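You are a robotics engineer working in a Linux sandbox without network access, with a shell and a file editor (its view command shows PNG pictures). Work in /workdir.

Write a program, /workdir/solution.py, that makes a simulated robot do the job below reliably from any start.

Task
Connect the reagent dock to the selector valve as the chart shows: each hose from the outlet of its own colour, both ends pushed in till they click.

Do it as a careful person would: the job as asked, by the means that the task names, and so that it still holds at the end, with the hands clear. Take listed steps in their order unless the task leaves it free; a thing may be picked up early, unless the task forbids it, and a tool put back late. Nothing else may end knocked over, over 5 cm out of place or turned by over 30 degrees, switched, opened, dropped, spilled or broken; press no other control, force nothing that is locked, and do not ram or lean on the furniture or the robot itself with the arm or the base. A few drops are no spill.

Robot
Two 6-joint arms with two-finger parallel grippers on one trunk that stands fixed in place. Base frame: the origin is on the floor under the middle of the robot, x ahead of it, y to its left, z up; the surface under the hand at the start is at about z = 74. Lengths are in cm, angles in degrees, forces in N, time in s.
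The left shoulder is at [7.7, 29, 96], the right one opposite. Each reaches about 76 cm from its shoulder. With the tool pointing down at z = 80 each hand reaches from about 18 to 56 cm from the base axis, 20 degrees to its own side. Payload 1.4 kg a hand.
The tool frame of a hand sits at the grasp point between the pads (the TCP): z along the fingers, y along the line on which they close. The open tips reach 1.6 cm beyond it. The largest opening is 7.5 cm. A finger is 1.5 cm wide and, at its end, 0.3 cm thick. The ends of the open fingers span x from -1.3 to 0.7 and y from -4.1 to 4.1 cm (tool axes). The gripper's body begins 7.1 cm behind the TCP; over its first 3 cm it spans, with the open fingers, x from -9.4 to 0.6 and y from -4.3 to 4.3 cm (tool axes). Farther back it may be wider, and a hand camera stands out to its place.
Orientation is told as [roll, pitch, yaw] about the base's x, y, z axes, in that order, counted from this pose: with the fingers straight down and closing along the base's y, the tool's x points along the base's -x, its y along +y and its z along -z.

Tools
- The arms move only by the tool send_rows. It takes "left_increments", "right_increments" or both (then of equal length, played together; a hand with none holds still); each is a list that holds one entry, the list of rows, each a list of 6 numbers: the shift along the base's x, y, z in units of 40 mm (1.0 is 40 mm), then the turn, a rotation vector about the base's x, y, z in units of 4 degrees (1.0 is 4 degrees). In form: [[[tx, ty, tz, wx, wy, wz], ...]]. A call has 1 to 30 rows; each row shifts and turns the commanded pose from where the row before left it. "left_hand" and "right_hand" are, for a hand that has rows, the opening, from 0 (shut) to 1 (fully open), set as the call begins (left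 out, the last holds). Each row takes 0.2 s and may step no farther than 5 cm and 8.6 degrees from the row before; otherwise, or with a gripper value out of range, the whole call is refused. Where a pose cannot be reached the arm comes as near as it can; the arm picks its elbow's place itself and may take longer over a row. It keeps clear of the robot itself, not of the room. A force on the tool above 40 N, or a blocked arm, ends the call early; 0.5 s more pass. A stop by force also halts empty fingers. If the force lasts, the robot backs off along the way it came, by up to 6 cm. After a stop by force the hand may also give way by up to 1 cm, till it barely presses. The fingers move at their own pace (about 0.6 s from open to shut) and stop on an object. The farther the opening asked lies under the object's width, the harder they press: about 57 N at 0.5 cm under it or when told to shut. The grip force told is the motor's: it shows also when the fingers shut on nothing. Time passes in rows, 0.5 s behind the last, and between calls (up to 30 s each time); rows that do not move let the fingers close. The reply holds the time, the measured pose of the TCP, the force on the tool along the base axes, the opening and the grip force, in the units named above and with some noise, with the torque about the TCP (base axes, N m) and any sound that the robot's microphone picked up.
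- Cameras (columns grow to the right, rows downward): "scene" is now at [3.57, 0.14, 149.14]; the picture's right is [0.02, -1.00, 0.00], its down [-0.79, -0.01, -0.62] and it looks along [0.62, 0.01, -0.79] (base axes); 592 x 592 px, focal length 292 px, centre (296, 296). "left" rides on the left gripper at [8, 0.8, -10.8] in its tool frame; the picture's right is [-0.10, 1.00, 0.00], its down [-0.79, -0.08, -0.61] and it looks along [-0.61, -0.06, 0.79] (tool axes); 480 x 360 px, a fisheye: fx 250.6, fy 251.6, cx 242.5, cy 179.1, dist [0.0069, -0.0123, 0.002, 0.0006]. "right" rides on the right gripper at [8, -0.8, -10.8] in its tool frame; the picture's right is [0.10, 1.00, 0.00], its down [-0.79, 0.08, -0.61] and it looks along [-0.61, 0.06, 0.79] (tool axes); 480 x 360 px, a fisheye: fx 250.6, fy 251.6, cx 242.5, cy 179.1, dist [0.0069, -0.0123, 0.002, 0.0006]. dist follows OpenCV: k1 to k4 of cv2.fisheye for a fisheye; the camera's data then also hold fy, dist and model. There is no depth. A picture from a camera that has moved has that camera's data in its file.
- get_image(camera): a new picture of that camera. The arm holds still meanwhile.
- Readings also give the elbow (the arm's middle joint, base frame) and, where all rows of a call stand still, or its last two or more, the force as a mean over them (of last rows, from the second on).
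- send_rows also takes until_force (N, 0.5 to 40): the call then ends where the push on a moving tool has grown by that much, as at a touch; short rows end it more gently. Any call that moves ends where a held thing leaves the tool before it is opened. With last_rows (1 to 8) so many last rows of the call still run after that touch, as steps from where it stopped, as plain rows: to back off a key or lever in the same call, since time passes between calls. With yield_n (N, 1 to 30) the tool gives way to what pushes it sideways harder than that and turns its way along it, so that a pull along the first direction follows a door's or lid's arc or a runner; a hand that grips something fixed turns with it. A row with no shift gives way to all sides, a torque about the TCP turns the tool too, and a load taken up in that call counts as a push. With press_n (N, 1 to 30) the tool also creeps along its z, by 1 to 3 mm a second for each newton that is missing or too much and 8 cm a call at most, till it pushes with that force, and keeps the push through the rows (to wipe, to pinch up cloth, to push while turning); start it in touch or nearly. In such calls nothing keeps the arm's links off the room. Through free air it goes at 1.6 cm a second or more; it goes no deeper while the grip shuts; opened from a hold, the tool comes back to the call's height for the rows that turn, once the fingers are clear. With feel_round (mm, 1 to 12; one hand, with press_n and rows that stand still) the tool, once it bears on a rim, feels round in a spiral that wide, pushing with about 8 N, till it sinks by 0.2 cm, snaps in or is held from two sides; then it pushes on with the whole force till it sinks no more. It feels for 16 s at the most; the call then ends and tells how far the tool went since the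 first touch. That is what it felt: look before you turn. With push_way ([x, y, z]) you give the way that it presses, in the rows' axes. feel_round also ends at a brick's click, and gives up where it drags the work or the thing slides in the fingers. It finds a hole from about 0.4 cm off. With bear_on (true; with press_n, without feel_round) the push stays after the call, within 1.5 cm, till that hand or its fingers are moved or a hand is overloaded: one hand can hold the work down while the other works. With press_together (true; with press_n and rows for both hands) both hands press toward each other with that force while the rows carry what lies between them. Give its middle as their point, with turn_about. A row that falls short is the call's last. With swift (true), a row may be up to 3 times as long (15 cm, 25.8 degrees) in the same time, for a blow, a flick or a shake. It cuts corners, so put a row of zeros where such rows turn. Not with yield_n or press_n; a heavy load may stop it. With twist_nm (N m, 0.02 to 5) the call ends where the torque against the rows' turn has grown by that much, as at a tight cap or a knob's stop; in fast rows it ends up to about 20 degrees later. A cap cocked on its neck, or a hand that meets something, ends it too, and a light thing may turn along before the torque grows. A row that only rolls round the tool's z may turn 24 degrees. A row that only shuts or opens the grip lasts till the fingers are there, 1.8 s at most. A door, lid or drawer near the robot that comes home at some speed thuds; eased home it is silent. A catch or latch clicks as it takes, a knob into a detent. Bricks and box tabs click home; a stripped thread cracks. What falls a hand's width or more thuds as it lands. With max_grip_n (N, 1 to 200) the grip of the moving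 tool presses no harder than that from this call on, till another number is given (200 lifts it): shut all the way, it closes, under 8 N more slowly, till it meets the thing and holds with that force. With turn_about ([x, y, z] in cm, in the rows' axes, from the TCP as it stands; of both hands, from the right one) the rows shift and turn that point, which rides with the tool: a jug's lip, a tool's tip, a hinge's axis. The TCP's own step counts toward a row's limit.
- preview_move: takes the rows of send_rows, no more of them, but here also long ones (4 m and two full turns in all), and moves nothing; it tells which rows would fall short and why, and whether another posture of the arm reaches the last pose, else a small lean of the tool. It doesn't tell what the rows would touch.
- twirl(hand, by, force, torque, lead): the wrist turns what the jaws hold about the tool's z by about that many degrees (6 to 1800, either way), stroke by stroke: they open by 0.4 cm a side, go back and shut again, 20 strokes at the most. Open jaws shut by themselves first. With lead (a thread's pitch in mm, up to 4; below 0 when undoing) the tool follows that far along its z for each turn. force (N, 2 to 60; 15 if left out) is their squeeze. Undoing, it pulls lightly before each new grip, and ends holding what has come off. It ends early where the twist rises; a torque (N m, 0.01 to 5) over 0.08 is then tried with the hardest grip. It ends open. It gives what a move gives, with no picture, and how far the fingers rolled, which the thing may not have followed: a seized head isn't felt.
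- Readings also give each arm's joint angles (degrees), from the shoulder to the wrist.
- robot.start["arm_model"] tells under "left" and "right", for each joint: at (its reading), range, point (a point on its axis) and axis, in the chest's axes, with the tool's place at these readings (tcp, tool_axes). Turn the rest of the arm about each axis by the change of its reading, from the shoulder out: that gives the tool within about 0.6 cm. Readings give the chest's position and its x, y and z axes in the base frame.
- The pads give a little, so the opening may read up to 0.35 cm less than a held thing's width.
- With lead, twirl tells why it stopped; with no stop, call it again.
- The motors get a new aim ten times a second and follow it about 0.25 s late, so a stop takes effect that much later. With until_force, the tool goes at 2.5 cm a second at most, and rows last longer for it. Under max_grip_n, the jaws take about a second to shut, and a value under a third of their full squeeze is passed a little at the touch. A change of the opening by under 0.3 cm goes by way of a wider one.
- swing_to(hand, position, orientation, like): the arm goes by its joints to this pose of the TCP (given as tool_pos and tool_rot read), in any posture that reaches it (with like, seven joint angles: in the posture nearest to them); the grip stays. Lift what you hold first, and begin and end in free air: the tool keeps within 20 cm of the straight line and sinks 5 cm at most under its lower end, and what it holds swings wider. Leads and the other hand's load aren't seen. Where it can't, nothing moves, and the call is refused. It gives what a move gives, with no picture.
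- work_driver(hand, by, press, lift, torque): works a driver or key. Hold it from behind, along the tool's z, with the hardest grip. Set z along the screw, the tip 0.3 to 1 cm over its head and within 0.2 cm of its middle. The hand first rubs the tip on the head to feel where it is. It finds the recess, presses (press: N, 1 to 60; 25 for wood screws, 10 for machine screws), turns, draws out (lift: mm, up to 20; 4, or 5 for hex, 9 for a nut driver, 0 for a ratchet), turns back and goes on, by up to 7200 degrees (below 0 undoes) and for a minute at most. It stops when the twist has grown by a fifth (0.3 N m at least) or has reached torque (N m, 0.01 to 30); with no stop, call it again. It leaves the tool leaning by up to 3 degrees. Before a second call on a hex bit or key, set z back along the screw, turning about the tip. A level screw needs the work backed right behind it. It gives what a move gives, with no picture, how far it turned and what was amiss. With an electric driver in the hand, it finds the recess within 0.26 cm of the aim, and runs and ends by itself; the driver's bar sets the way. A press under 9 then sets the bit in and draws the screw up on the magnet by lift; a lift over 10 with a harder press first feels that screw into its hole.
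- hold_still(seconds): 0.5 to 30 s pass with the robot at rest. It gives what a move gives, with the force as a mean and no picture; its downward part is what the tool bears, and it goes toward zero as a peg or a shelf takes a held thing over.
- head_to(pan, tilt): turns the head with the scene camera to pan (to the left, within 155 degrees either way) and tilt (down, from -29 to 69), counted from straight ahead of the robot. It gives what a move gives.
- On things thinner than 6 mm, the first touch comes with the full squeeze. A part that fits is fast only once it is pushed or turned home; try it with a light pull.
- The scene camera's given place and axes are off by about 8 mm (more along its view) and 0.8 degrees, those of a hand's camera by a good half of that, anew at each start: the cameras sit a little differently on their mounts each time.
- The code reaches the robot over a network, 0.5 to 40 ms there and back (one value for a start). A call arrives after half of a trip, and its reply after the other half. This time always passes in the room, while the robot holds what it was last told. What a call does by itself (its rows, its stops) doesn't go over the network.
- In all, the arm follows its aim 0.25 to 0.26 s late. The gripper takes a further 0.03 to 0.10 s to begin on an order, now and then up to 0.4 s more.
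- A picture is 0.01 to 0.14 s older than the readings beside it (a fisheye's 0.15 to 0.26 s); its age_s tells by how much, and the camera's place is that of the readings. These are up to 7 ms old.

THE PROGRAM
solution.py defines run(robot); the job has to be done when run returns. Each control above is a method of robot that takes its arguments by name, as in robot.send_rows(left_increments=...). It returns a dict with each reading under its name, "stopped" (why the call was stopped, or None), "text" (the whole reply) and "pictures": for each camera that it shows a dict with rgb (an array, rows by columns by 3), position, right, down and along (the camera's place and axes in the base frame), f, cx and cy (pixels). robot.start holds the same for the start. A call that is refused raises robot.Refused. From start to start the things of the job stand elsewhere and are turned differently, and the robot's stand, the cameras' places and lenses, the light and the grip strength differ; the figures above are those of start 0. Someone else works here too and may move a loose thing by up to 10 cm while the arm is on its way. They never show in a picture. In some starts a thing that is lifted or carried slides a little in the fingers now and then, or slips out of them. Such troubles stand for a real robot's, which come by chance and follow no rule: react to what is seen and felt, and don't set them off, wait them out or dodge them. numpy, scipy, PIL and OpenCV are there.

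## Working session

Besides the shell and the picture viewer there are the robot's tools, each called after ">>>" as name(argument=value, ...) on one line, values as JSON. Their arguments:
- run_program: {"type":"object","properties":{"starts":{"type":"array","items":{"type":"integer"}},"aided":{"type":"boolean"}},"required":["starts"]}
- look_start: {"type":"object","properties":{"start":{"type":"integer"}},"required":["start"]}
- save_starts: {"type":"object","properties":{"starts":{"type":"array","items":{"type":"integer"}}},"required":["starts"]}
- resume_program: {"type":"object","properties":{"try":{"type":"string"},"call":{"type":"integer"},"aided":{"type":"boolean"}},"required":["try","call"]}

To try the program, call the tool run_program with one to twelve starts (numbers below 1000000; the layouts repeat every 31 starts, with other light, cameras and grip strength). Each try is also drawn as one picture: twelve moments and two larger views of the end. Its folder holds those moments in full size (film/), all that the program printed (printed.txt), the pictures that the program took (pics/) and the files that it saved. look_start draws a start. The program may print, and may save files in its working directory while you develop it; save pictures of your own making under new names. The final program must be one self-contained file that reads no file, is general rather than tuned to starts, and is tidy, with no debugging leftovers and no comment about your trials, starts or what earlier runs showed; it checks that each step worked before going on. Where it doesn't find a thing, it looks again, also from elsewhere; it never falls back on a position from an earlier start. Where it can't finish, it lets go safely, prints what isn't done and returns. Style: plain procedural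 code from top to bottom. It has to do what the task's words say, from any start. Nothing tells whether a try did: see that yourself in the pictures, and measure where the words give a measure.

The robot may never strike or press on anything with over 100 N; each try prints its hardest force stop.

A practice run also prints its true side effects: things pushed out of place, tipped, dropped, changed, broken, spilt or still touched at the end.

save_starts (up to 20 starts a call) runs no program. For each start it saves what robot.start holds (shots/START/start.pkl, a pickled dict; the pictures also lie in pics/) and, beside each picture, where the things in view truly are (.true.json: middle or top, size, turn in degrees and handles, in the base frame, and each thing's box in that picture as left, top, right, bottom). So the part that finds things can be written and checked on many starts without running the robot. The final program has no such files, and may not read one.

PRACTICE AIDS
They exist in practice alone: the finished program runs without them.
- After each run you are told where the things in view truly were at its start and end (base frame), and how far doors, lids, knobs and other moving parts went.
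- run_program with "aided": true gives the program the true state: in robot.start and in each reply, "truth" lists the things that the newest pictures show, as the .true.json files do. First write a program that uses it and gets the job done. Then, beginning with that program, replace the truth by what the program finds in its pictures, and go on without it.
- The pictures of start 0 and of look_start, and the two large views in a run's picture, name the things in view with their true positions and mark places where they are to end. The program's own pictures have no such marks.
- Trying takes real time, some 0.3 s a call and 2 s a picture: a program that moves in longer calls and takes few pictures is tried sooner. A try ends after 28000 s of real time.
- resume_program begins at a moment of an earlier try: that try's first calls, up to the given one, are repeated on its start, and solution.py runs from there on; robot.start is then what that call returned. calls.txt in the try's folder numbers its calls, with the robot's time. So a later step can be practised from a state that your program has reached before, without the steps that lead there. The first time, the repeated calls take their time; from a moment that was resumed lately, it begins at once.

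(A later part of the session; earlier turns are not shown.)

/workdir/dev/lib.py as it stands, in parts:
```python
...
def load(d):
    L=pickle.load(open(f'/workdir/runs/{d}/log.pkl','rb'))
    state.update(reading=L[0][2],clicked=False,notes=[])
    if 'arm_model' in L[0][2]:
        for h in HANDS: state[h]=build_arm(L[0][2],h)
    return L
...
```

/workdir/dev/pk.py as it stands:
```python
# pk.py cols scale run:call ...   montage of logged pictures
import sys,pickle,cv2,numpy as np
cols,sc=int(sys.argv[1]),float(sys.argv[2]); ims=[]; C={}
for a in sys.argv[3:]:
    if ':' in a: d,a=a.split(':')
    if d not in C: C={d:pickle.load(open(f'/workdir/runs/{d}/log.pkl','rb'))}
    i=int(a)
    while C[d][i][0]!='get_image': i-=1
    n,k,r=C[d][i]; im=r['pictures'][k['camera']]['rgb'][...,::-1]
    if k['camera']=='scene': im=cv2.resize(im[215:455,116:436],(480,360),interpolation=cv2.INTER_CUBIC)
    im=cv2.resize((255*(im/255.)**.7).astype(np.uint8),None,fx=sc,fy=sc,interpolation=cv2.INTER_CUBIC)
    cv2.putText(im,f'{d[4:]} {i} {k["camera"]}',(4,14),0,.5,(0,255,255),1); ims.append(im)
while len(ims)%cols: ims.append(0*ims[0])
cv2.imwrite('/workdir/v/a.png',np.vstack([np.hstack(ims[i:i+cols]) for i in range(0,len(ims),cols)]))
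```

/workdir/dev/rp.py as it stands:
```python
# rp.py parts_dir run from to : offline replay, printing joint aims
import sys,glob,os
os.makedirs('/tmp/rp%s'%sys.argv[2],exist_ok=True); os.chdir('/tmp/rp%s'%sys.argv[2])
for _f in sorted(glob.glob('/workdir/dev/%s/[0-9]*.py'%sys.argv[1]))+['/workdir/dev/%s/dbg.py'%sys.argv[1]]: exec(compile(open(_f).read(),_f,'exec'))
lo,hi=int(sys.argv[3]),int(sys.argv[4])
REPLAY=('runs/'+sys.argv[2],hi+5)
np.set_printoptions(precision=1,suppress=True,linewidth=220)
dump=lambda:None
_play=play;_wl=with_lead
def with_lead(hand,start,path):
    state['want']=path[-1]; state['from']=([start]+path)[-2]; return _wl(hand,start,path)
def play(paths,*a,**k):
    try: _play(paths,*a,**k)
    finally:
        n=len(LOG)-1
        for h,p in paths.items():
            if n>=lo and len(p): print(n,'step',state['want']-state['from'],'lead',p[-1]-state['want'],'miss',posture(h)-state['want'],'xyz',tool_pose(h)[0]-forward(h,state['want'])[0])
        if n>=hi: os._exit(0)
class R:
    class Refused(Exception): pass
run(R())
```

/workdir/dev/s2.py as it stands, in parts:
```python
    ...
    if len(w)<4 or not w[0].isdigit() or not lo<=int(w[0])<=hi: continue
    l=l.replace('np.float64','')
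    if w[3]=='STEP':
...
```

View /workdir/v/a.png

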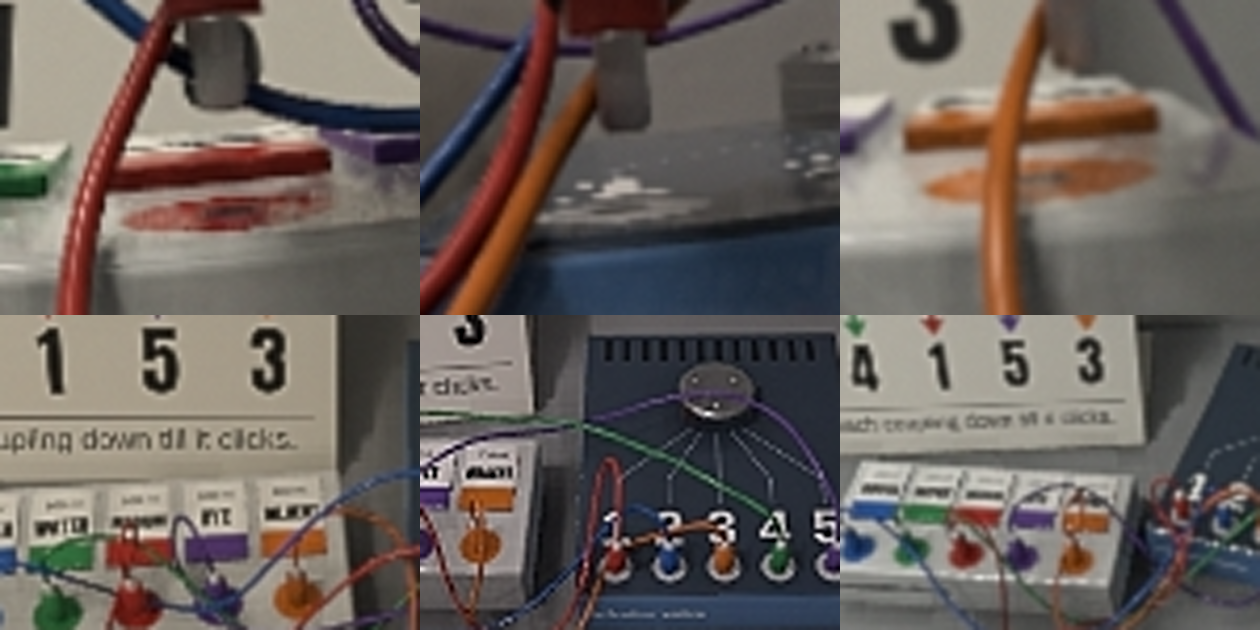

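```bash
cd /workdir; cp -r dev/parts dev/parts_v3; sed -e "s/if n>=lo and len(p): print.*/if n>=lo and len(p) and np.abs(p[-1]-state['want']).max()>8: print(n,'lag',p[-1]-posture(h),'%.1f'%np.linalg.norm(forward(h,p[-1])[0]-tool_pose(h)[0]),'%.0f'%np.linalg.norm(turn_vector(forward(h,p[-1])[1]@tool_pose(h)[1].T)),'q',posture(h),'aim4 %.0f'%p[-1][3],'F',state['reading'][h+'_force'][2],(state['reading']['stopped'] or '')[11:16])/" dev/rp.py > dev/rp2.py; python3 -u dev/rp2.py parts_v3 037_start18 30 44 | grep lag; for s in 13 7; do echo; python3 -u dev/rp2.py parts_v2 035_start$s 30 60 | grep lag | head -14 | awk 'NR%2==0'; done
```

```text
41 lag [-0.1 -6.8 -4.5 -7.6  0.3 -0.3] 12.1 19 q [ -5.9  31.2 104.6   7.3  90.9  -5.3] aim4 -0 F -21.0 
42 lag [ 0.1 -7.3 -4.7 -7.8  1.5 -0.7] 12.8 20 q [ -5.6  31.3 104.4   7.5  91.   -5.3] aim4 -0 F -21.6 
43 lag [ 0.5 -8.3 -5.5 -7.8  2.5 -1.5] 14.3 22 q [ -5.7  31.7 104.8   7.4  90.8  -5.1] aim4 -0 F -3.7 row 1
```

```bash
cd /workdir; sed -i 's/max()>8/max()>6/' dev/rp2.py; for s in 13 7 21; do echo; python3 -u dev/rp2.py parts_v2 035_start$s 30 60 | grep lag | head -9 | awk 'NR%2==1'; done; grep swing runs/035_start13/dbg.txt | sed -E 's/np.float[0-9]+//g; s/ +/ /g' | cut -d' ' -f2,6- | cut -c1-110; grep -h "swing" runs/032_start18/dbg.txt | sed -E 's/np.float[0-9]+//g; s/ +/ /g' | cut -d' ' -f2,6- | cut -c1-110
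```

```text
42 lag [-0.  -7.4 -4.7 -4.3 -1.   0.3] 11.3 16 q [-15.3  36.3  97.2  16.6  80.5 -11.6] aim4 12 F -21.4 
44 lag [ 0.2 -8.1 -4.3 -4.8 -0.  -0.4] 11.8 17 q [-14.8  35.8  97.3  16.8  81.4 -11.7] aim4 12 F -23.3 
46 lag [-0.1 -8.5 -4.7 -6.  -0.2 -0.7] 12.9 19 q [-14.   35.   97.2  17.6  83.1 -11.7] aim4 12 F -24.6 
48 lag [-0.4 -3.3 -5.8 -6.3 -3.  -2. ] 9.7 16 q [-13.8  36.   93.8  21.   82.8 -13.1] aim4 15 F -17.1 
50 lag [-0.2 -3.1 -5.6 -6.2 -3.1 -1.9] 9.4 16 q [-13.6  38.3  89.4  23.5  81.4 -15.7] aim4 17 F -15.6 

45 lag [ 0.1 -7.8 -4.6 -3.  -0.2 -0. ] 11.0 15 q [-11.7  40.7  90.2  23.1  87.4  -6.9] aim4 20 F -22.4 
47 lag [ 0.1 -8.1 -4.7 -3.7  0.4 -0.6] 11.7 17 q [-10.9  39.9  90.1  24.   89.2  -6.8] aim4 20 F -23.6 
49 lag [-0.1 -8.5 -5.1 -4.8  0.5 -0.8] 12.6 18 q [-10.2  39.2  89.8  24.9  90.8  -6.8] aim4 20 F -23.4 

39 lag [-0.  -6.9 -4.9 -4.8 -0.4 -0. ] 11.2 17 q [ -5.7  33.4 101.8  13.8  87.5  -2.9] aim4 9 F -22.9 
41 lag [ 0.3 -8.  -5.  -5.7  1.1 -0.9] 12.5 19 q [ -5.3  33.3 101.1  14.7  88.1  -3. ] aim4 9 F -22.8 
43 lag [ 0.1 -8.4 -5.5 -6.3  1.4 -1.2] 13.4 20 q [ -4.6  32.7 100.9  15.4  89.6  -3. ] aim4 9 F -24.4 
45 lag [-0.4 -3.6 -6.  -6.8 -1.7 -2.5] 10.3 17 q [-4.7 33.7 97.9 18.2 88.7 -4.6] aim4 11 F -18.2 
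47 lag [-0.5 -3.6 -5.6 -7.5 -2.1 -2.2] 10.3 17 q [-4.7 35.8 93.6 20.6 87.3 -7.5] aim4 13 F -16.3 
39 0.0 0.0 0.0 [0. 0. 0.] [-1.2, 1.0, 10.9] 4.36 [([51.6, 30.5, 77.3], -90.0, 0)]
40 5.0 0.25 0.0 [ 0.12 -0.13 0.21] [1.9, 0.9, -10.9] 4.36 [([51.6, 30.5, 77.3], -90.0, 0)]
41 10.0 0.5 0.0 [ 0.16 -0.12 0.33] [-0.7, -1.7, -17.6] 4.36 [([51.6, 30.5, 77.3], -90.0, 0)]
42 15.0 0.75 0.0 [ 0.22 -0.08 0.39] [1.5, 0.1, -21.4] 4.36 [([51.6, 30.5, 77.4], -90.0, 0)]
43 15.8 1.0 0.0 [ 0.25 -0.18 0.48] [0.4, -0.3, -23.1] 4.36 [([51.5, 30.5, 77.4], -90.0, 0)]
44 16.6 1.25 0.0 [ 0.23 -0.2 0.68] [4.4, 1.0, -23.3] 4.36 [([51.5, 30.5, 77.5], -90.0, 1)]
45 17.4 1.5 0.0 [ 0.26 -0.35 1.04] [2.9, 0.5, -24.1] 4.36 [([51.5, 30.4, 77.7], -90.0, 2)]
46 18.2 1.75 0.0 [ 0.26 -0.34 1.3 ] [4.1, 0.6, -24.6] 4.36 [([51.5, 30.4, 77.8], -90.0, 2)]
47 15.44 1.8 1.5 [ 0.31 -0.54 1.43] [-12.8, -4.3, -17.1] 4.36 [([51.6, 30.3, 78.0], -90.0, 3)]
48 16.03 1.8 3.0 [ 0.73 -0.44 1.79] [-15.7, -5.8, -17.1] 4.36 [([51.8, 30.4, 78.1], -91.0, 4)]
49 15.83 1.8 4.5 [ 1.2 -0.42 1.84] [-16.3, -4.7, -16.1] 4.36 [([52.1, 30.4, 78.2], -92.0, 4)]
50 15.53 1.8 6.0 [ 1.88 -0.51 1.91] [-16.2, -3.5, -15.6] 4.36 [([52.5, 30.5, 78.2], -94.0, 4)]
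51 15.06 1.8 7.5 [ 2.42 -0.53 1.9 ] [-17.9, -5.5, -14.5] 4.36 [([52.8, 30.5, 78.2], -95.0, 4)]
52 14.62 1.8 9.0 [ 2.96 -0.56 1.93] [-17.8, -4.2, -13.4] 4.36 [([53.1, 30.6, 78.2], -97.0, 4)]
53 14.12 1.8 10.5 [ 3.4 -0.57 1.88] [-17.0, -4.3, -14.1] 4.36 [([53.3, 30.6, 78.2], -98.0, 4)]
54 13.72 1.8 12.0 [ 4.04 -0.57 1.82] [-18.3, -4.5, -14.4] 4.36 [([53.7, 30.6, 78.1], -99.0, 4)]
32 0.0 0.0 0.0 [0. 0. 0.] [-2.2, -1.0, 12.4] 4.41 [([53.2, 24.8, 77.3], -85.0, 0)]
33 5.0 0.25 0.0 [0.04 0.02 0.57] [-3.7, -2.1, -11.0] 4.41 [([53.2, 24.8, 77.3], -85.0, 0)]
34 10.0 0.5 0.0 [0.12 0. 0.72] [-6.0, -1.5, -17.9] 4.41 [([53.2, 24.8, 77.3], -85.0, 0)]
35 15.0 0.75 0.0 [0.19 0.04 0.89] [-0.9, -1.1, -20.7] 4.41 [([53.2, 24.8, 77.4], -85.0, 0)]
36 15.8 1.0 0.0 [ 0.19 -0.04 0.95] [-2.5, -1.1, -21.7] 4.41 [([53.2, 24.8, 77.4], -85.0, 0)]
37 16.6 1.25 0.0 [ 0.25 -0.14 1.13] [-0.2, 0.0, -22.3] 4.41 [([53.2, 24.8, 77.4], -85.0, 0)]
38 17.4 1.5 0.0 [ 0.28 -0.16 1.42] [-1.2, -0.6, -23.1] 4.41 [([53.3, 24.8, 77.6], -85.0, 1)]
39 18.2 1.75 0.0 [ 0.33 -0.19 1.6 ] [2.8, -0.1, -22.7] 4.41 [([53.3, 24.8, 77.7], -85.0, 1)]
40 18.17 2.0 1.5 [ 0.89 -0.42 2.22] [-13.5, -2.6, -17.8] 4.41 [([53.7, 24.6, 78.1], -87.0, 4)]
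41 17.79 2.0 3.0 [ 1.29 -0.48 2.34] [-16.5, -4.3, -17.8] 4.4 [([53.9, 24.5, 78.2], -88.0, 4)]
42 17.21 2.0 4.5 [ 1.96 -0.55 2.43] [-17.9, -4.3, -17.9] 4.4 [([54.3, 24.6, 78.2], -90.0, 4)]
43 16.48 2.0 6.0 [ 2.56 -0.59 2.4 ] [-19.3, -4.7, -17.9] 4.4 [([54.6, 24.5, 78.2], -91.0, 4)]
44 15.8 2.0 7.5 [ 2.99 -0.65 2.34] [-19.0, -3.8, -16.4] 4.4 [([54.8, 24.5, 78.2], -92.0, 4)]
45 15.22 2.0 9.0 [ 3.6 -0.69 2.24] [-18.5, -4.0, -16.7] 4.4 [([55.2, 24.5, 78.2], -94.0, 4)]
46 14.82 2.0 10.5 [ 4.07 -0.79 2.16] [-19.7, -2.9, -16.2] 4.4 [([55.4, 24.4, 78.1], -95.0, 3)]
47 14.54 2.0 12.0 [ 4.73 -0.87 2. ] [-18.1, -3.6, -15.2] 4.4 [([55.8, 24.4, 78.0], -96.0, 3)]
```

```bash
cd /workdir; sed -n '/^def swing_dock/,/set down/p' runs/032_start18/solution.py | grep -v DBG | cut -c1-170; python3 - <<'E'
import pickle,numpy as np
np.set_printoptions(precision=1,suppress=True,linewidth=200)
for d,a,b in (('032_start18',33,40),('037_start18',39,43),('035_start18',36,40)):
    L=pickle.load(open(f'/workdir/runs/{d}/log.pkl','rb'))
    for i in range(a,b+1):
        n,k,r=L[i]; R=np.array(k['left_increments'][0])*4
        print(d[:3],i,len(R),R.sum(0),'dt %.1f'%(r['t']-L[i-1][2]['t']),np.array(r['left_tool_pos']),np.array(r['left_joint angles'])[[1,3,4]],(r['stopped'] or '')[11:16])
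E
```

```text
def swing_dock(hand, way):
    """Tips the dock's left end up and sets it down so much farther back, which takes its foot over a hose."""
    dock = state["devices"]["dock"]
    pinch_cartridge(hand, dock)
    ahead, arm_length = level(dock["facing"]), 22.6
    start, start_axes = tool_pose(hand)
    pivot = start - arm_length * level(dock["facing"] + 90.0)
    q, force, rise, swing, lifted = posture(hand), 0.0, 0.0, 0.0, False
    for _ in range(30):
        moved = tool_pose(hand)[0] - start
        if moved @ ahead > way or gap(hand) < CARTRIDGE - 0.5 or force > 26.0:
            break
        if not lifted and moved[2] > 1.5:
            lifted, force, rise = True, force + (rise - 2.0) / 0.35, 2.0
        if lifted:
            force, swing = force + 1.7 * np.clip(2.0 - moved[2], -1.0, 1.0), swing + 1.5 * (moved[2] > 1.3)
        else:
            force, rise = force + (5.0 if force < 15.0 else 0.8), rise + 0.25
        spin = turn(-swing * UP)
        tipped = turn(np.degrees(max(rise - 0.9, 0.0) / arm_length) * ahead)
        before, q = q, nearest(hand, pivot + spin @ (start - pivot) + rise * UP, spin @ tipped @ start_axes, q)
        play({hand: [with_lead(hand, before, [q])[0] + push_lead(hand, q, force * UP, FINGERTIP)]}, 1)
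    place, axes = tool_pose(hand)
    down = nearest(hand, np.r_[place[:2], start[2]], axes, q)
    aim = state[hand]["aim"]
    play({hand: [aim + part * (down - aim) for part in np.linspace(0.1, 1.0, 10)]}, 2)Traceback (most recent call last):
  File "<stdin>", line 7, in <module>
KeyError: 't'
```

```bash
cd /workdir; python3 - <<'E'
import pickle,numpy as np
np.set_printoptions(precision=1,suppress=True,linewidth=200)
for d,a,b in (('032_start18',33,41),('037_start18',39,43),('035_start18',36,40),('035_start21',37,44)):
    L=pickle.load(open(f'/workdir/runs/{d}/log.pkl','rb')); T=0
    for i in range(a,b+1):
        n,k,r=L[i]; R=np.array(k['left_increments'][0])*4; T=T+R.sum(0)
        if i>a+2: print(d[:3],i,len(R),R.sum(0),'sum %.1f %.1f'%(np.linalg.norm(T[:3]),np.linalg.norm(T[3:])),'dt %.1f'%(r['t']-L[i-1][2].get('t',0)),np.array(r['left_tool_pos']),np.array(r['left_joint angles'])[[1,3,4]],(r['stopped'] or '')[11:16])
E
```

```text
032 36 2 [ 0.1  0.2  0.7  1.4 -0.6  0.6] sum 14.4 17.0 dt 0.9 [53.7 35.4 83.1] [39.4 86.7 29.5] 
032 37 2 [ 0.1  0.   0.7  0.9 -0.6  0.1] sum 15.1 17.8 dt 0.9 [53.8 35.3 83.3] [39.4 86.4 30. ] 
032 38 2 [ 0.1  0.1  0.7  0.8 -0.6  0.3] sum 15.7 18.7 dt 1.0 [53.8 35.3 83.6] [39.3 85.7 30.7] 
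032 39 2 [ 0.1  0.1  0.7  0.8 -0.6  0.3] sum 16.4 19.6 dt 0.9 [53.8 35.3 83.8] [39.2 85.5 30.9] 
032 40 2 [ 0.4 -0.2 -3.   0.5  3.8 -2.1] sum 13.8 16.2 dt 1.0 [54.4 35.1 84.4] [39.4 83.9 31.9] 
032 41 2 [ 0.5 -0.1 -0.1 -1.1  0.1 -2.2] sum 14.0 15.8 dt 0.9 [54.8 35.  84.5] [40.1 82.5 32.5] 
037 42 1 [ 0.2 -0.   0.8  1.2 -0.8  0.4] sum 14.9 19.9 dt 0.8 [53.7 35.4 83.4] [ 31.2 104.5   7.4] 
037 43 1 [ 0.2 -0.   0.8  1.  -0.9  0.1] sum 15.7 20.9 dt 1.2 [53.4 35.3 82.8] [ 31.7 104.8   7.5] row 1
035 39 2 [ 0.2  0.1  0.8  1.5 -0.8  0.5] sum 16.0 21.5 dt 0.9 [53.5 35.4 83.4] [ 31.1 104.5   7.8] 
035 40 2 [ 0.2  0.   0.8  1.1 -0.9  0.1] sum 16.9 22.5 dt 1.4 [53.2 35.3 82.8] [ 31.6 104.7   8. ] row 2
035 40 2 [ 0.2  0.1  0.7  1.3 -0.8  0.3] sum 14.7 19.0 dt 0.9 [52.6 34.  82.2] [ 33.4 101.1  14.6] 
035 41 2 [ 0.2  0.   0.7  1.1 -0.8 -0.1] sum 15.4 19.9 dt 0.9 [52.6 34.  82.3] [ 33.4 101.1  14.6] 
035 42 2 [ 0.2  0.   0.7  0.7 -0.8  0.3] sum 16.2 20.9 dt 1.0 [52.6 33.9 82.6] [ 33.  100.9  15.2] 
035 43 2 [ 0.2  0.   0.7  0.8 -0.8  0.3] sum 16.9 21.9 dt 0.9 [52.6 33.9 82.8] [ 32.8 100.7  15.5] 
035 44 2 [-0.3 -0.3 -4.1 -1.4  5.7 -2.8] sum 13.1 16.1 dt 0.9 [52.6 33.9 82.9] [ 33.  100.1  16.6] 
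```

```bash
cd /workdir; f(){ awk -v a=$2 -v b=$3 '$1>=a && $1<=b' runs/037_start$1/dbg.txt | grep -E "look|off|gap|down|rake|TROUB" | sed -E 's/np.float64//g; s/array//g; s/ +/ /g; s/agree //; s/true //; s/\[ /[/g' | cut -d' ' -f2,5- | cut -c1-100; }; f 24 389 440; echo; f 26 134 150; f 26 177 242;  python3 dev/pk.py 3 .9 037_start24:395 400 402 037_start26:141 146 231
```

```text
392 look (([52.54, 1.07, 73.89]), -91) 0.87 ([52.8, 1.1, 74.6], 175.0, 90)
396 look (([52.42, 1.96, 74.24]), -90) 0.7 ([52.8, 1.1, 74.6], 175.0, 90)
399 down 0.7 0.98 [0.15 -0.22 0.07] [-15.8, 11.3, 4.9]
400 down 0.0 0.92 [-0.28 -0.04 -0.13] [-6.5, 1.5, 7.3]
402 look (([52.56, 1.99, 74.31]), -90) 0.8 ([52.8, 1.1, 74.6], 175.0, 90)
402 off 1.16 0.06 0.46 True
403 gap 0.0
403 TROUBLE the fingers did not get the red coupling
411 look (([52.34, 1.2 , 74.83]), -88) 0.8 ([52.7, 0.7, 74.6], 178.0, 90)
415 look (([52.07, 1.13, 74.58]), -88) 0.8 ([52.7, 0.7, 74.6], 178.0, 90)
417 down 0.7 0.01 [-0.07 -0. -0.03] [-8.6, 6.6, 3.2]
418 down 0.0 0.41 [-0.07 -0.08 -0.03] [-11.7, 6.5, 5.5]
420 look (([52.35, 1.74, 74.62]), -86) 0.8 ([52.7, 0.7, 74.6], 178.0, 90)
420 off 0.61 0.65 0.41 True
421 gap 0.0
421 TROUBLE the fingers did not get the red coupling
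429 look (([53.17, 0.74, 75.3 ]), -86) 1.0 ([52.7, 0.7, 74.7], 178.0, 88)
433 look (([53.36, 1.35, 74.14]), -87) 0.97 ([52.7, 0.7, 74.7], 178.0, 88)
435 down 0.7 0.8 [0. -0.08 -0. ] [-15.3, 7.4, 8.4]
436 down 0.0 1.4 [0.01 -0.08 0. ] [-17.7, 7.7, 12.7]
438 look (([53.88, 1.82, 73.77]), -84) 0.83 ([52.8, 0.7, 74.7], 178.0, 89)
438 off 2.21 0.5 0.33 True
439 TROUBLE the fingers do not get down round the red coupling

137 look (([50.72, 19.32, 73.88]), 93) 1.0 ([50.8, 18.4, 74.9], 177.0, 78)
140 look (([51.06, 19.07, 73.95]), 93) 1.0 ([50.8, 18.4, 74.9], 177.0, 78)
143 down 0.7 0.09 [-0.68 0.32 -0.3 ] [-10.6, 2.7, 3.9]
144 down 0.0 0.66 [-0.68 0.23 -0.29] [-18.2, 5.4, 9.9]
146 look (([51.31, 19.18, 73.55]), 93) 0.8 ([50.8, 18.7, 74.7], -179.0, 90)
146 off 1.38 0.19 0.8 True
149 look (([50.75, 19.26, 73.77]), 93) 1.0 ([50.8, 18.8, 74.8], -178.0, 81)
180 look (([50.67, 19.21, 73.42]), 91) 0.8 ([51.0, 19.6, 74.8], 179.0, 83)
184 look (([52.5 , 21.69, 70.98]), 94) 0.83 ([51.0, 19.6, 74.8], 179.0, 83)
187 down 2.7 0.93 [-0.4 -1.24 -0.22] [-7.2, -0.2, 19.4]
188 down 1.7 1.84 [-0.28 -1.2 -0.16] [-24.5, -0.4, 24.1]
190 look (([52.35, 21.35, 71.11]), 88) 0.57 ([50.8, 19.6, 74.8], 178.0, 83)
190 off 3.61 0.88 0.32 True
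191 TROUBLE the fingers do not get down round the purple coupling
196 STEP purple dock [51.55 17.5 74.7 ] 88.64 {'hand': 'left', 'tilt': 0.0, 'flip': False, 'lean': 2
199 look (([50.34, 19.75, 73.72]), 93) 0.67 ([50.7, 19.6, 74.8], 180.0, 82)
202 look (([50.6 , 19.09, 73.87]), 93) 0.8 ([50.7, 19.6, 74.8], 180.0, 82)
206 down 1.7 -0.03 [0.01 -0.02 0. ] [-7.9, 2.5, 3.8]
207 down 0.7 0.02 [0.06 0.12 0. ] [0.1, -0.8, 4.3]
208 down 0.0 0.24 [0.05 0.01 0. ] [-0.2, 0.4, 5.6]
209 down -0.4 0.6 [0.11 0.06 0. ] [-1.6, 0.1, 7.8]
209 rake [-0.58 0.28 1.64] ([50.8, 19.3, 75.1], 177.0, 109)
211 raked [-4.92 0.25 1.85] ([45.5, 19.0, 75.0], -167.0, 107)
220 look (([49.75, 20.32, 73.11]), 99) 1.0 ([49.7, 19.7, 74.6], -173.0, 90)
223 look (([50.22, 20.06, 73.19]), 101) 0.97 ([49.7, 19.7, 74.6], -173.0, 90)
226 down 0.7 0.26 [-0.07 -0.12 -0.04] [-9.9, 2.0, 7.0]
227 down 0.0 0.92 [-0.05 -0.12 -0.03] [-17.0, 1.3, 12.1]
229 look (([50.77, 19.97, 73.28]), 100) 0.83 ([50.3, 19.7, 74.6], -172.0, 90)
229 off 1.3 0.07 0.58 True
231 look (([51.15, 20.08, 73.39]), 104) 0.73 ([50.7, 19.7, 74.7], -170.0, 90)
231 gap 0.95
234 down 1.7 -0.12 [0.22 -0.11 0. ] [1.7, -1.0, 3.2]
235 down 0.7 -0.02 [0.31 -0.2 0. ] [1.2, -0.4, 4.5]
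236 down 0.0 0.17 [0.17 -0.09 0. ] [0.7, -0.9, 4.3]
237 down -0.4 0.38 [0.2 -0.06 0. ] [-0.9, -1.1, 7.5]
```

View /workdir/v/a.png

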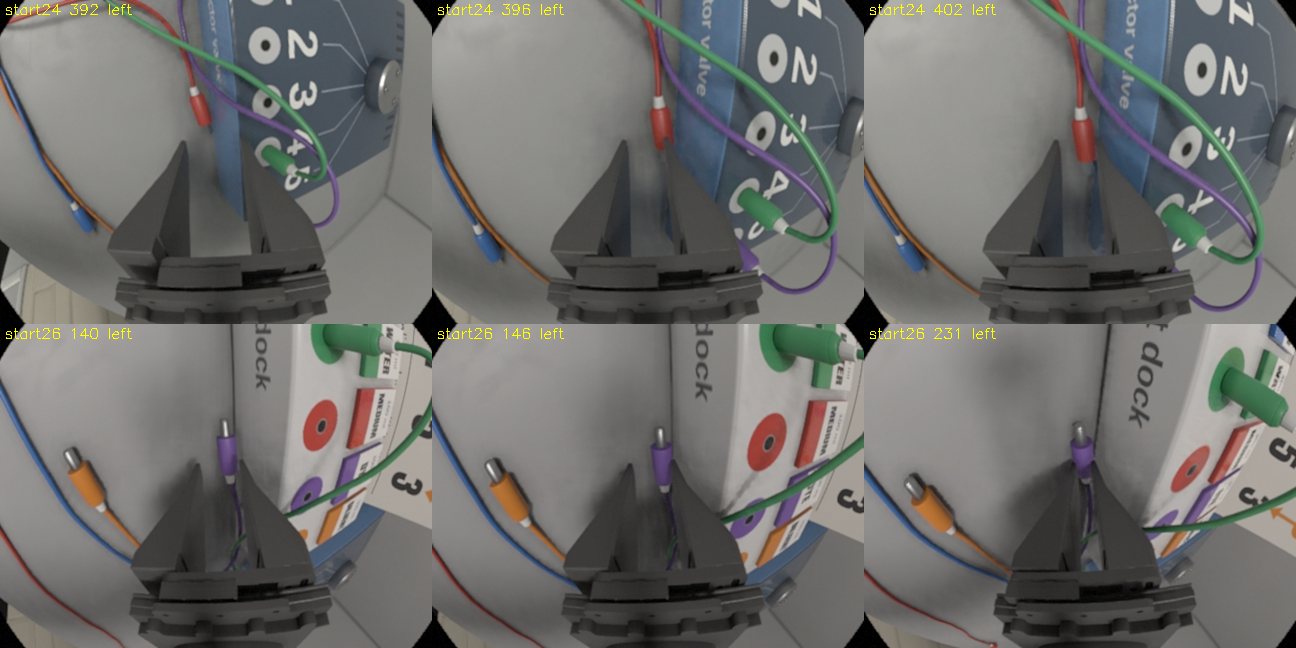

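```bash
cd /workdir; ls dev dev/parts; wc -l dev/parts/*; cat dev/mk.sh; cat dev/parts/00*.py dev/parts/10_arm.py
```

```text
dev:
base0.py
cam.py
col.py
e1.py
e2.py
e3.py
e4.py
e5.py
ed.py
ehead.py
feel.py
kin.py
lay.py
lay2.py
lib.py
mk.sh
mont.py
parts
parts_v1
parts_v2
parts_v3
pk.py
reach.py
rp.py
rp2.py
s2.py
sm.sh
t1.py
t10.py
t11.py
t12.py
t13.py
t14.py
t15.py
t16.py
t17.py
t18.py
t19.py
t2.py
t3.py
t4.py
t5.py
t6.py
t7.py
t8.py
t9.py
tr.py
x1.py
x2.py
x3.py
x4.py
x5.py
zs.py

dev/parts:
10_arm.py
20_see.py
30_plan.py
40_act.py
dbg.py
  286 dev/parts/10_arm.py
  365 dev/parts/20_see.py
  233 dev/parts/30_plan.py
  533 dev/parts/40_act.py
   30 dev/parts/dbg.py
 1447 total
#!/bin/bash
# dev build; extra python lines as arguments
cd /workdir; cat dev/parts/[0-9]*.py dev/parts/dbg.py > solution.py; for l in "$@"; do echo "$l" >> solution.py; done; python3 -m py_compile solution.py && echo built
import cv2
import numpy as np
from scipy.ndimage import map_coordinates
from scipy.optimize import least_squares, linear_sum_assignment
from scipy.spatial.transform import Rotation

# Lengths are in cm, angles in degrees, forces in N.
UP = np.array([0.0, 0.0, 1.0])
HANDS = ("left", "right")
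SIDE = {"left": 1.0, "right": -1.0}
JOINTS = [0, 1, 3, 4, 5, 6]                                   # the joints that move
STIFFNESS = np.array([80.0, 80.0, 80.0, 10.0, 10.0, 10.0])    # N m per radian
DEAD_BAND = np.array([0.3, 1.4, 1.0, 1.25, 0.85, 0.85])        # how far friction makes a joint trail

TABLE = 74.0
TOP = 80.2                                                    # the top of the dock and of the valve
COLOURS = {"blue": (220, 22, 0.45), "green": (136, 35, 0.32), "red": (1, 11, 0.55),    # hue, its tolerance,
           "purple": (262, 22, 0.28), "orange": (24, 11, 0.5)}                         # vividness
DEVICES = {"dock": dict(pitch=5.3, radius=1.58, front=2.8, depth=13.5, width=28.0),
           "valve": dict(pitch=4.3, radius=1.32, front=2.8, depth=28.0, width=23.0)}
RADIUS, BODY, NOSE = 0.7, 3.0, 1.2                            # a coupling's coloured body and its metal nose
SEEN_RADIUS, SEEN_BODY = 0.68, 2.9                            # how large its colour shows in a picture
FINGERTIP = np.array([0.7, 0.0, 1.6])                         # the fingers' corner that the camera sees (tool axes)
HOSE_REACH = 45.0                                             # how far from its port a free end can lie
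PARK_PITCH = -15.0
CARTRIDGE = 4.36                                              # the width of a cartridge in the dock
TRIES = 16                                                    # the most steps spent on one hose
GRIP_TILT = 27.0                                              # the fingers point this far toward a held nose
CLEAR = 91.0                                                  # the height at which a hand passes over everything
PARK = {"left": np.array([26.0, 38.0, 108.0]), "right": np.array([26.0, -32.0, 108.0])}

state = {}


class Trouble(Exception):
    """A step did not work and has to be tried anew."""


# ---------------------------------------------------------------- geometry

def unit(v):
    v = np.asarray(v, float)
    return v / (np.linalg.norm(v, axis=-1, keepdims=True) + 1e-12)


def turn(vector):
    return cv2.Rodrigues(np.radians(np.asarray(vector, float)))[0]


def turn_vector(matrix):
    return Rotation.from_matrix(matrix).as_rotvec(degrees=True)


def tool_axes(roll, pitch, yaw):
    return turn([0, 0, yaw]) @ turn([0, pitch, 0]) @ turn([roll, 0, 0]) @ np.diag([-1.0, 1.0, -1.0])


def level(heading):
    return np.array([np.cos(np.radians(heading)), np.sin(np.radians(heading)), 0.0])


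def heading_of(v):
    return float(np.degrees(np.arctan2(v[1], v[0])))


def wrap(angle):
    return (angle + 180.0) % 360.0 - 180.0


# ---------------------------------------------------------------- the arms

def build_arm(start, hand):
    model = start["arm_model"][hand]
    chest = np.array(start["chest position"], float)
    u, _, vt = np.linalg.svd(np.array(model["tool_axes"], float).T)
    arm = {key: np.array(model[key], float)[JOINTS] for key in ("at", "range", "point", "axis")}
    arm.update(point=arm["point"] + chest, axis=unit(arm["axis"]), tcp=np.array(model["tcp"]) + chest,
               axes=u @ vt, aim=arm["at"].copy(), band=np.array([DEAD_BAND, DEAD_BAND]), camera_shift=np.zeros(3),
               port_miss=np.array([-0.3, 0.0]), plugged=0)
    return arm


def forward(hand, q):
    """The tool's place, its axes and the Jacobian (cm and radians, per radian) at these joint angles."""
    arm = state[hand]
    axes, shift, points, pivots = np.eye(3), np.zeros(3), [], []
    for point, axis, angle in zip(arm["point"], arm["axis"], q - arm["at"]):
        points.append(axes @ point + shift)
        pivots.append(axes @ axis)
        step = turn(axis * angle)
        shift, axes = axes @ (point - step @ point) + shift, axes @ step
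    place = axes @ arm["tcp"] + shift
    pivots = np.array(pivots)
    return place, axes @ arm["axes"], np.vstack([np.cross(pivots, place - np.array(points)).T, pivots.T])


def inverse(hand, place, axes, seed=None, margin=0.0, lever=20.0):
    """Joint angles for a tool pose, and by how much they miss it; a turn counts as its way at the lever's end."""
    arm = state[hand]
    low, high = arm["range"][:, 0] + margin, arm["range"][:, 1] - margin
    q = np.clip(arm["at"] if seed is None else seed, low, high)
    weight = np.array([1.0, 1.0, 1.0, lever, lever, lever])
    best, least = q, np.inf
    for _ in range(40):
        now, now_axes, jacobian = forward(hand, q)
        error = np.r_[place - now, np.radians(turn_vector(axes @ now_axes.T))] * weight
        miss = float(np.linalg.norm(error))
        if miss < least:
            best, least = q, miss
        jacobian = jacobian * weight[:, None]
        descent = jacobian.T @ error
        jacobian[:, ((q <= low) & (descent < 0)) | ((q >= high) & (descent > 0))] = 0.0
        step = np.degrees(np.linalg.solve(jacobian.T @ jacobian + (0.5 + 2.0 * miss) * np.eye(6), jacobian.T @ error))
        if miss < 1e-3 or np.abs(step).max() < 1e-3:
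            break
        q = np.clip(q + step * min(1.0, 25.0 / np.abs(step).max()), low, high)
    return best, least


def nearest(hand, place, axes, seed):
    """Joint angles for a tool pose; where it is out of reach, its place counts for more than its axes."""
    q, miss = inverse(hand, place, axes, seed, 1.0)
    return q if miss < 0.2 else inverse(hand, place, axes, q, 1.0, 4.0)[0]


def tool_pose(hand):
    return np.array(state["reading"][hand + "_tool_pos"], float), tool_axes(*state["reading"][hand + "_tool_rot"])


def joints(hand):
    return np.array(state["reading"][hand + "_joint angles"], float)[JOINTS]


def posture(hand):
    """The joint angles at which the arm's model has the tool where it is read."""
    return inverse(hand, *tool_pose(hand), joints(hand))[0]


def gap(hand):
    return state["reading"][hand + "_finger_gap"]


def take_reply(reply):
    state["reading"] = reply
    heard = [line for line in reply["text"].lower().splitlines() if line.startswith("heard")]
    state["clicked"] |= any("snap" in line or "click" in line for line in heard)
    return reply


def rows_through(hand, aims):
    """Rows that lead the commanded pose through these joint angles."""
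    rows = []
    place, axes, _ = forward(hand, state[hand]["aim"])
    for q in aims:
        next_place, next_axes, _ = forward(hand, q)
        shift, spin = next_place - place, turn_vector(next_axes @ axes.T)
        count = int(np.ceil(max(np.linalg.norm(shift) / 4.9, np.linalg.norm(spin) / 8.5, 1e-6)))
        rows += [[float(v) for v in np.r_[shift, spin] / 4.0 / count]] * count
        place, axes = next_place, next_axes
    return rows


def play(paths, rest=0, **options):
    """Leads one hand or both through lists of joint aims, then rests for so many rows."""
    rows = {hand: rows_through(hand, aims) for hand, aims in paths.items()}
    count = max(len(r) for r in rows.values()) + rest
    for first in range(0, count, 30):
        chunk = {hand + "_increments": [(r + [[0.0] * 6] * (count - len(r)))[first:first + 30]]
                 for hand, r in rows.items()}
        reply = take_reply(state["robot"].send_rows(**chunk, **options))
        if reply["stopped"]:
            for hand in paths:
                state[hand]["aim"] = posture(hand)
            raise Trouble("the arm was stopped: " + reply["stopped"])
    for hand, aims in paths.items():
        if len(aims):
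            state[hand]["aim"] = np.array(aims[-1])


def line_to(hand, place, axes, seed, step=4.0):
    """Joint angles along a straight line from the pose at the seed angles."""
    start, start_axes, _ = forward(hand, seed)
    spin = turn_vector(axes @ start_axes.T)
    count = int(np.ceil(max(np.linalg.norm(place - start) / step, np.linalg.norm(spin) / 8.0, 1e-6)))
    path = []
    for part in np.arange(1, count + 1) / count:
        seed = nearest(hand, start + part * (place - start), turn(spin * part) @ start_axes, seed)
        path.append(seed)
    return path


def with_lead(hand, start, path):
    """Adds to each joint angle the lead that friction will take off it."""
    arm = state[hand]
    aims = []
    for before, q in zip([start] + path[:-1], path):
        way = np.clip((q - before) / 0.12, -1.0, 1.0)
        aim = q + way * np.where(way > 0, arm["band"][0], arm["band"][1])
        aims.append(np.clip(aim, arm["range"][:, 0] + 0.3, arm["range"][:, 1] - 0.3))
    return aims


def go(hand, place, axes, step=4.0, rest=2, free=True, **options):
    """Moves the tool along a straight line; in free air the end's miss teaches the joints' friction."""
    arm = state[hand]
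    start = posture(hand)
    path = line_to(hand, place, axes, start, step)
    play({hand: with_lead(hand, start, path)}, rest, **options)
    if free and rest >= 2:
        now = posture(hand)
        last = path[-1] - ([start] + path)[-2]
        for j in np.nonzero(np.abs(last) > 0.12)[0]:
            way = 0 if last[j] > 0 else 1
            short = (path[-1][j] - now[j]) * np.sign(last[j])
            arm["band"][way, j] = np.clip(arm["band"][way, j] + 0.7 * short, 0.2 * DEAD_BAND[j], 2.0 * DEAD_BAND[j])


def settle(hand, place, axes, within=0.15, step=4.0):
    """Moves the tool to a pose, corrects once if it missed, and rests long enough for a sharp picture."""
    go(hand, place, axes, step, rest=3)
    if np.linalg.norm(tool_pose(hand)[0] - place) > within:
        go(hand, place, axes, step, rest=3)


def sweep_to(hand, place, axes, **options):
    """Moves through free air by the joints, which keeps them within their ranges while the tool turns far."""
    start = posture(hand)
    end = nearest(hand, place, axes, None)
    from_place = forward(hand, start)[0]
    count = int(np.ceil(max(np.linalg.norm(place - from_place) / 3.5, np.abs(end - start).max() / 6.0, 1e-6)))
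    path = []
    for part in np.arange(1, count + 1) / count:
        q = start + part * (end - start)
        at, at_axes, _ = forward(hand, q)
        sag = from_place[2] + part * (place[2] - from_place[2]) - at[2]
        path.append(nearest(hand, at + sag * UP, at_axes, q) if sag > 0.5 else q)
    places = np.array([forward(hand, q)[0] for q in path])
    if np.linalg.norm(places[-1] - place) > 2.0 or places[:, 2].min() < min(from_place[2], place[2]) - 1.5:
        raise Trouble("the %s arm has no free way to its next pose" % hand)
    play({hand: with_lead(hand, start, path)}, **options)


def push_lead(hand, q, force, at):
    """How far the soft joints must be led on for the tool to push with this force at this point (tool axes)."""
    _, axes, jacobian = forward(hand, q)
    return np.degrees(jacobian.T @ np.r_[force, np.cross(axes @ at, force)] / 100.0 / STIFFNESS)


def touch_down(hand, place, axes, out):
    """Lowers the tool to a place that should lie just under the table's top, and on till it meets something."""
    height = (tool_pose(hand)[0] - place) @ out
    borne, lead = None, np.zeros(3)
    for above in [*np.arange(0.7, height - 0.4, 1.0)[::-1], 0.0, -0.4, -0.8, -1.2]:
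        go(hand, place + lead + above * out, axes, step=0.6, rest=1, free=False)
        force = state["reading"][hand + "_force"][2]
        off = tool_pose(hand)[0] - place - above * out
        held_up, astray = off @ out, off - (off @ out) * out
        dbg('    down', above, held_up, astray, state['reading'][hand + '_force'])  # DBG
        if held_up + (force - (force if borne is None else borne)) / 25.0 > (0.35 if above <= 0 else 1.0):
            return
        borne = force if borne is None else borne
        lead = lead - np.clip(np.linalg.norm(astray) - 0.2, 0.0, 0.6) * unit(astray)


def park(hand):
    """Takes the hand out of the scene camera's view; this also renews the knowledge of its commanded pose."""
    place, axes = PARK[hand], tool_axes(0, PARK_PITCH, 0)
    for _ in range(3):
        now, now_axes = tool_pose(hand)
        try:
            if now[2] < CLEAR:
                go(hand, now + (CLEAR - now[2]) * UP, now_axes, rest=0)
            sweep_to(hand, place - UP, axes, rest=1)
            break
        except Trouble as trouble:
            print("On the way aside:", trouble)
            dbg('TROUBLE park', trouble)  # DBG
            go(hand, tool_pose(hand)[0] + 2.0 * UP - 2.0 * now_axes[:, 2], now_axes, **{hand + "_hand": 0.7})
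    aim, _ = inverse(hand, place, axes)
    try:
        take_reply(state["robot"].swing_to(hand=hand, position=place.tolist(), orientation=[0.0, PARK_PITCH, 0.0],
                                           like=np.insert(aim, 2, 0.0).round(1).tolist()))
        state[hand]["aim"] = aim
    except state["robot"].Refused:
        dbg('  swing refused')  # DBG
        sweep_to(hand, place, axes, rest=2)cat: 'dev/parts/00*.py': No such file or directory
```

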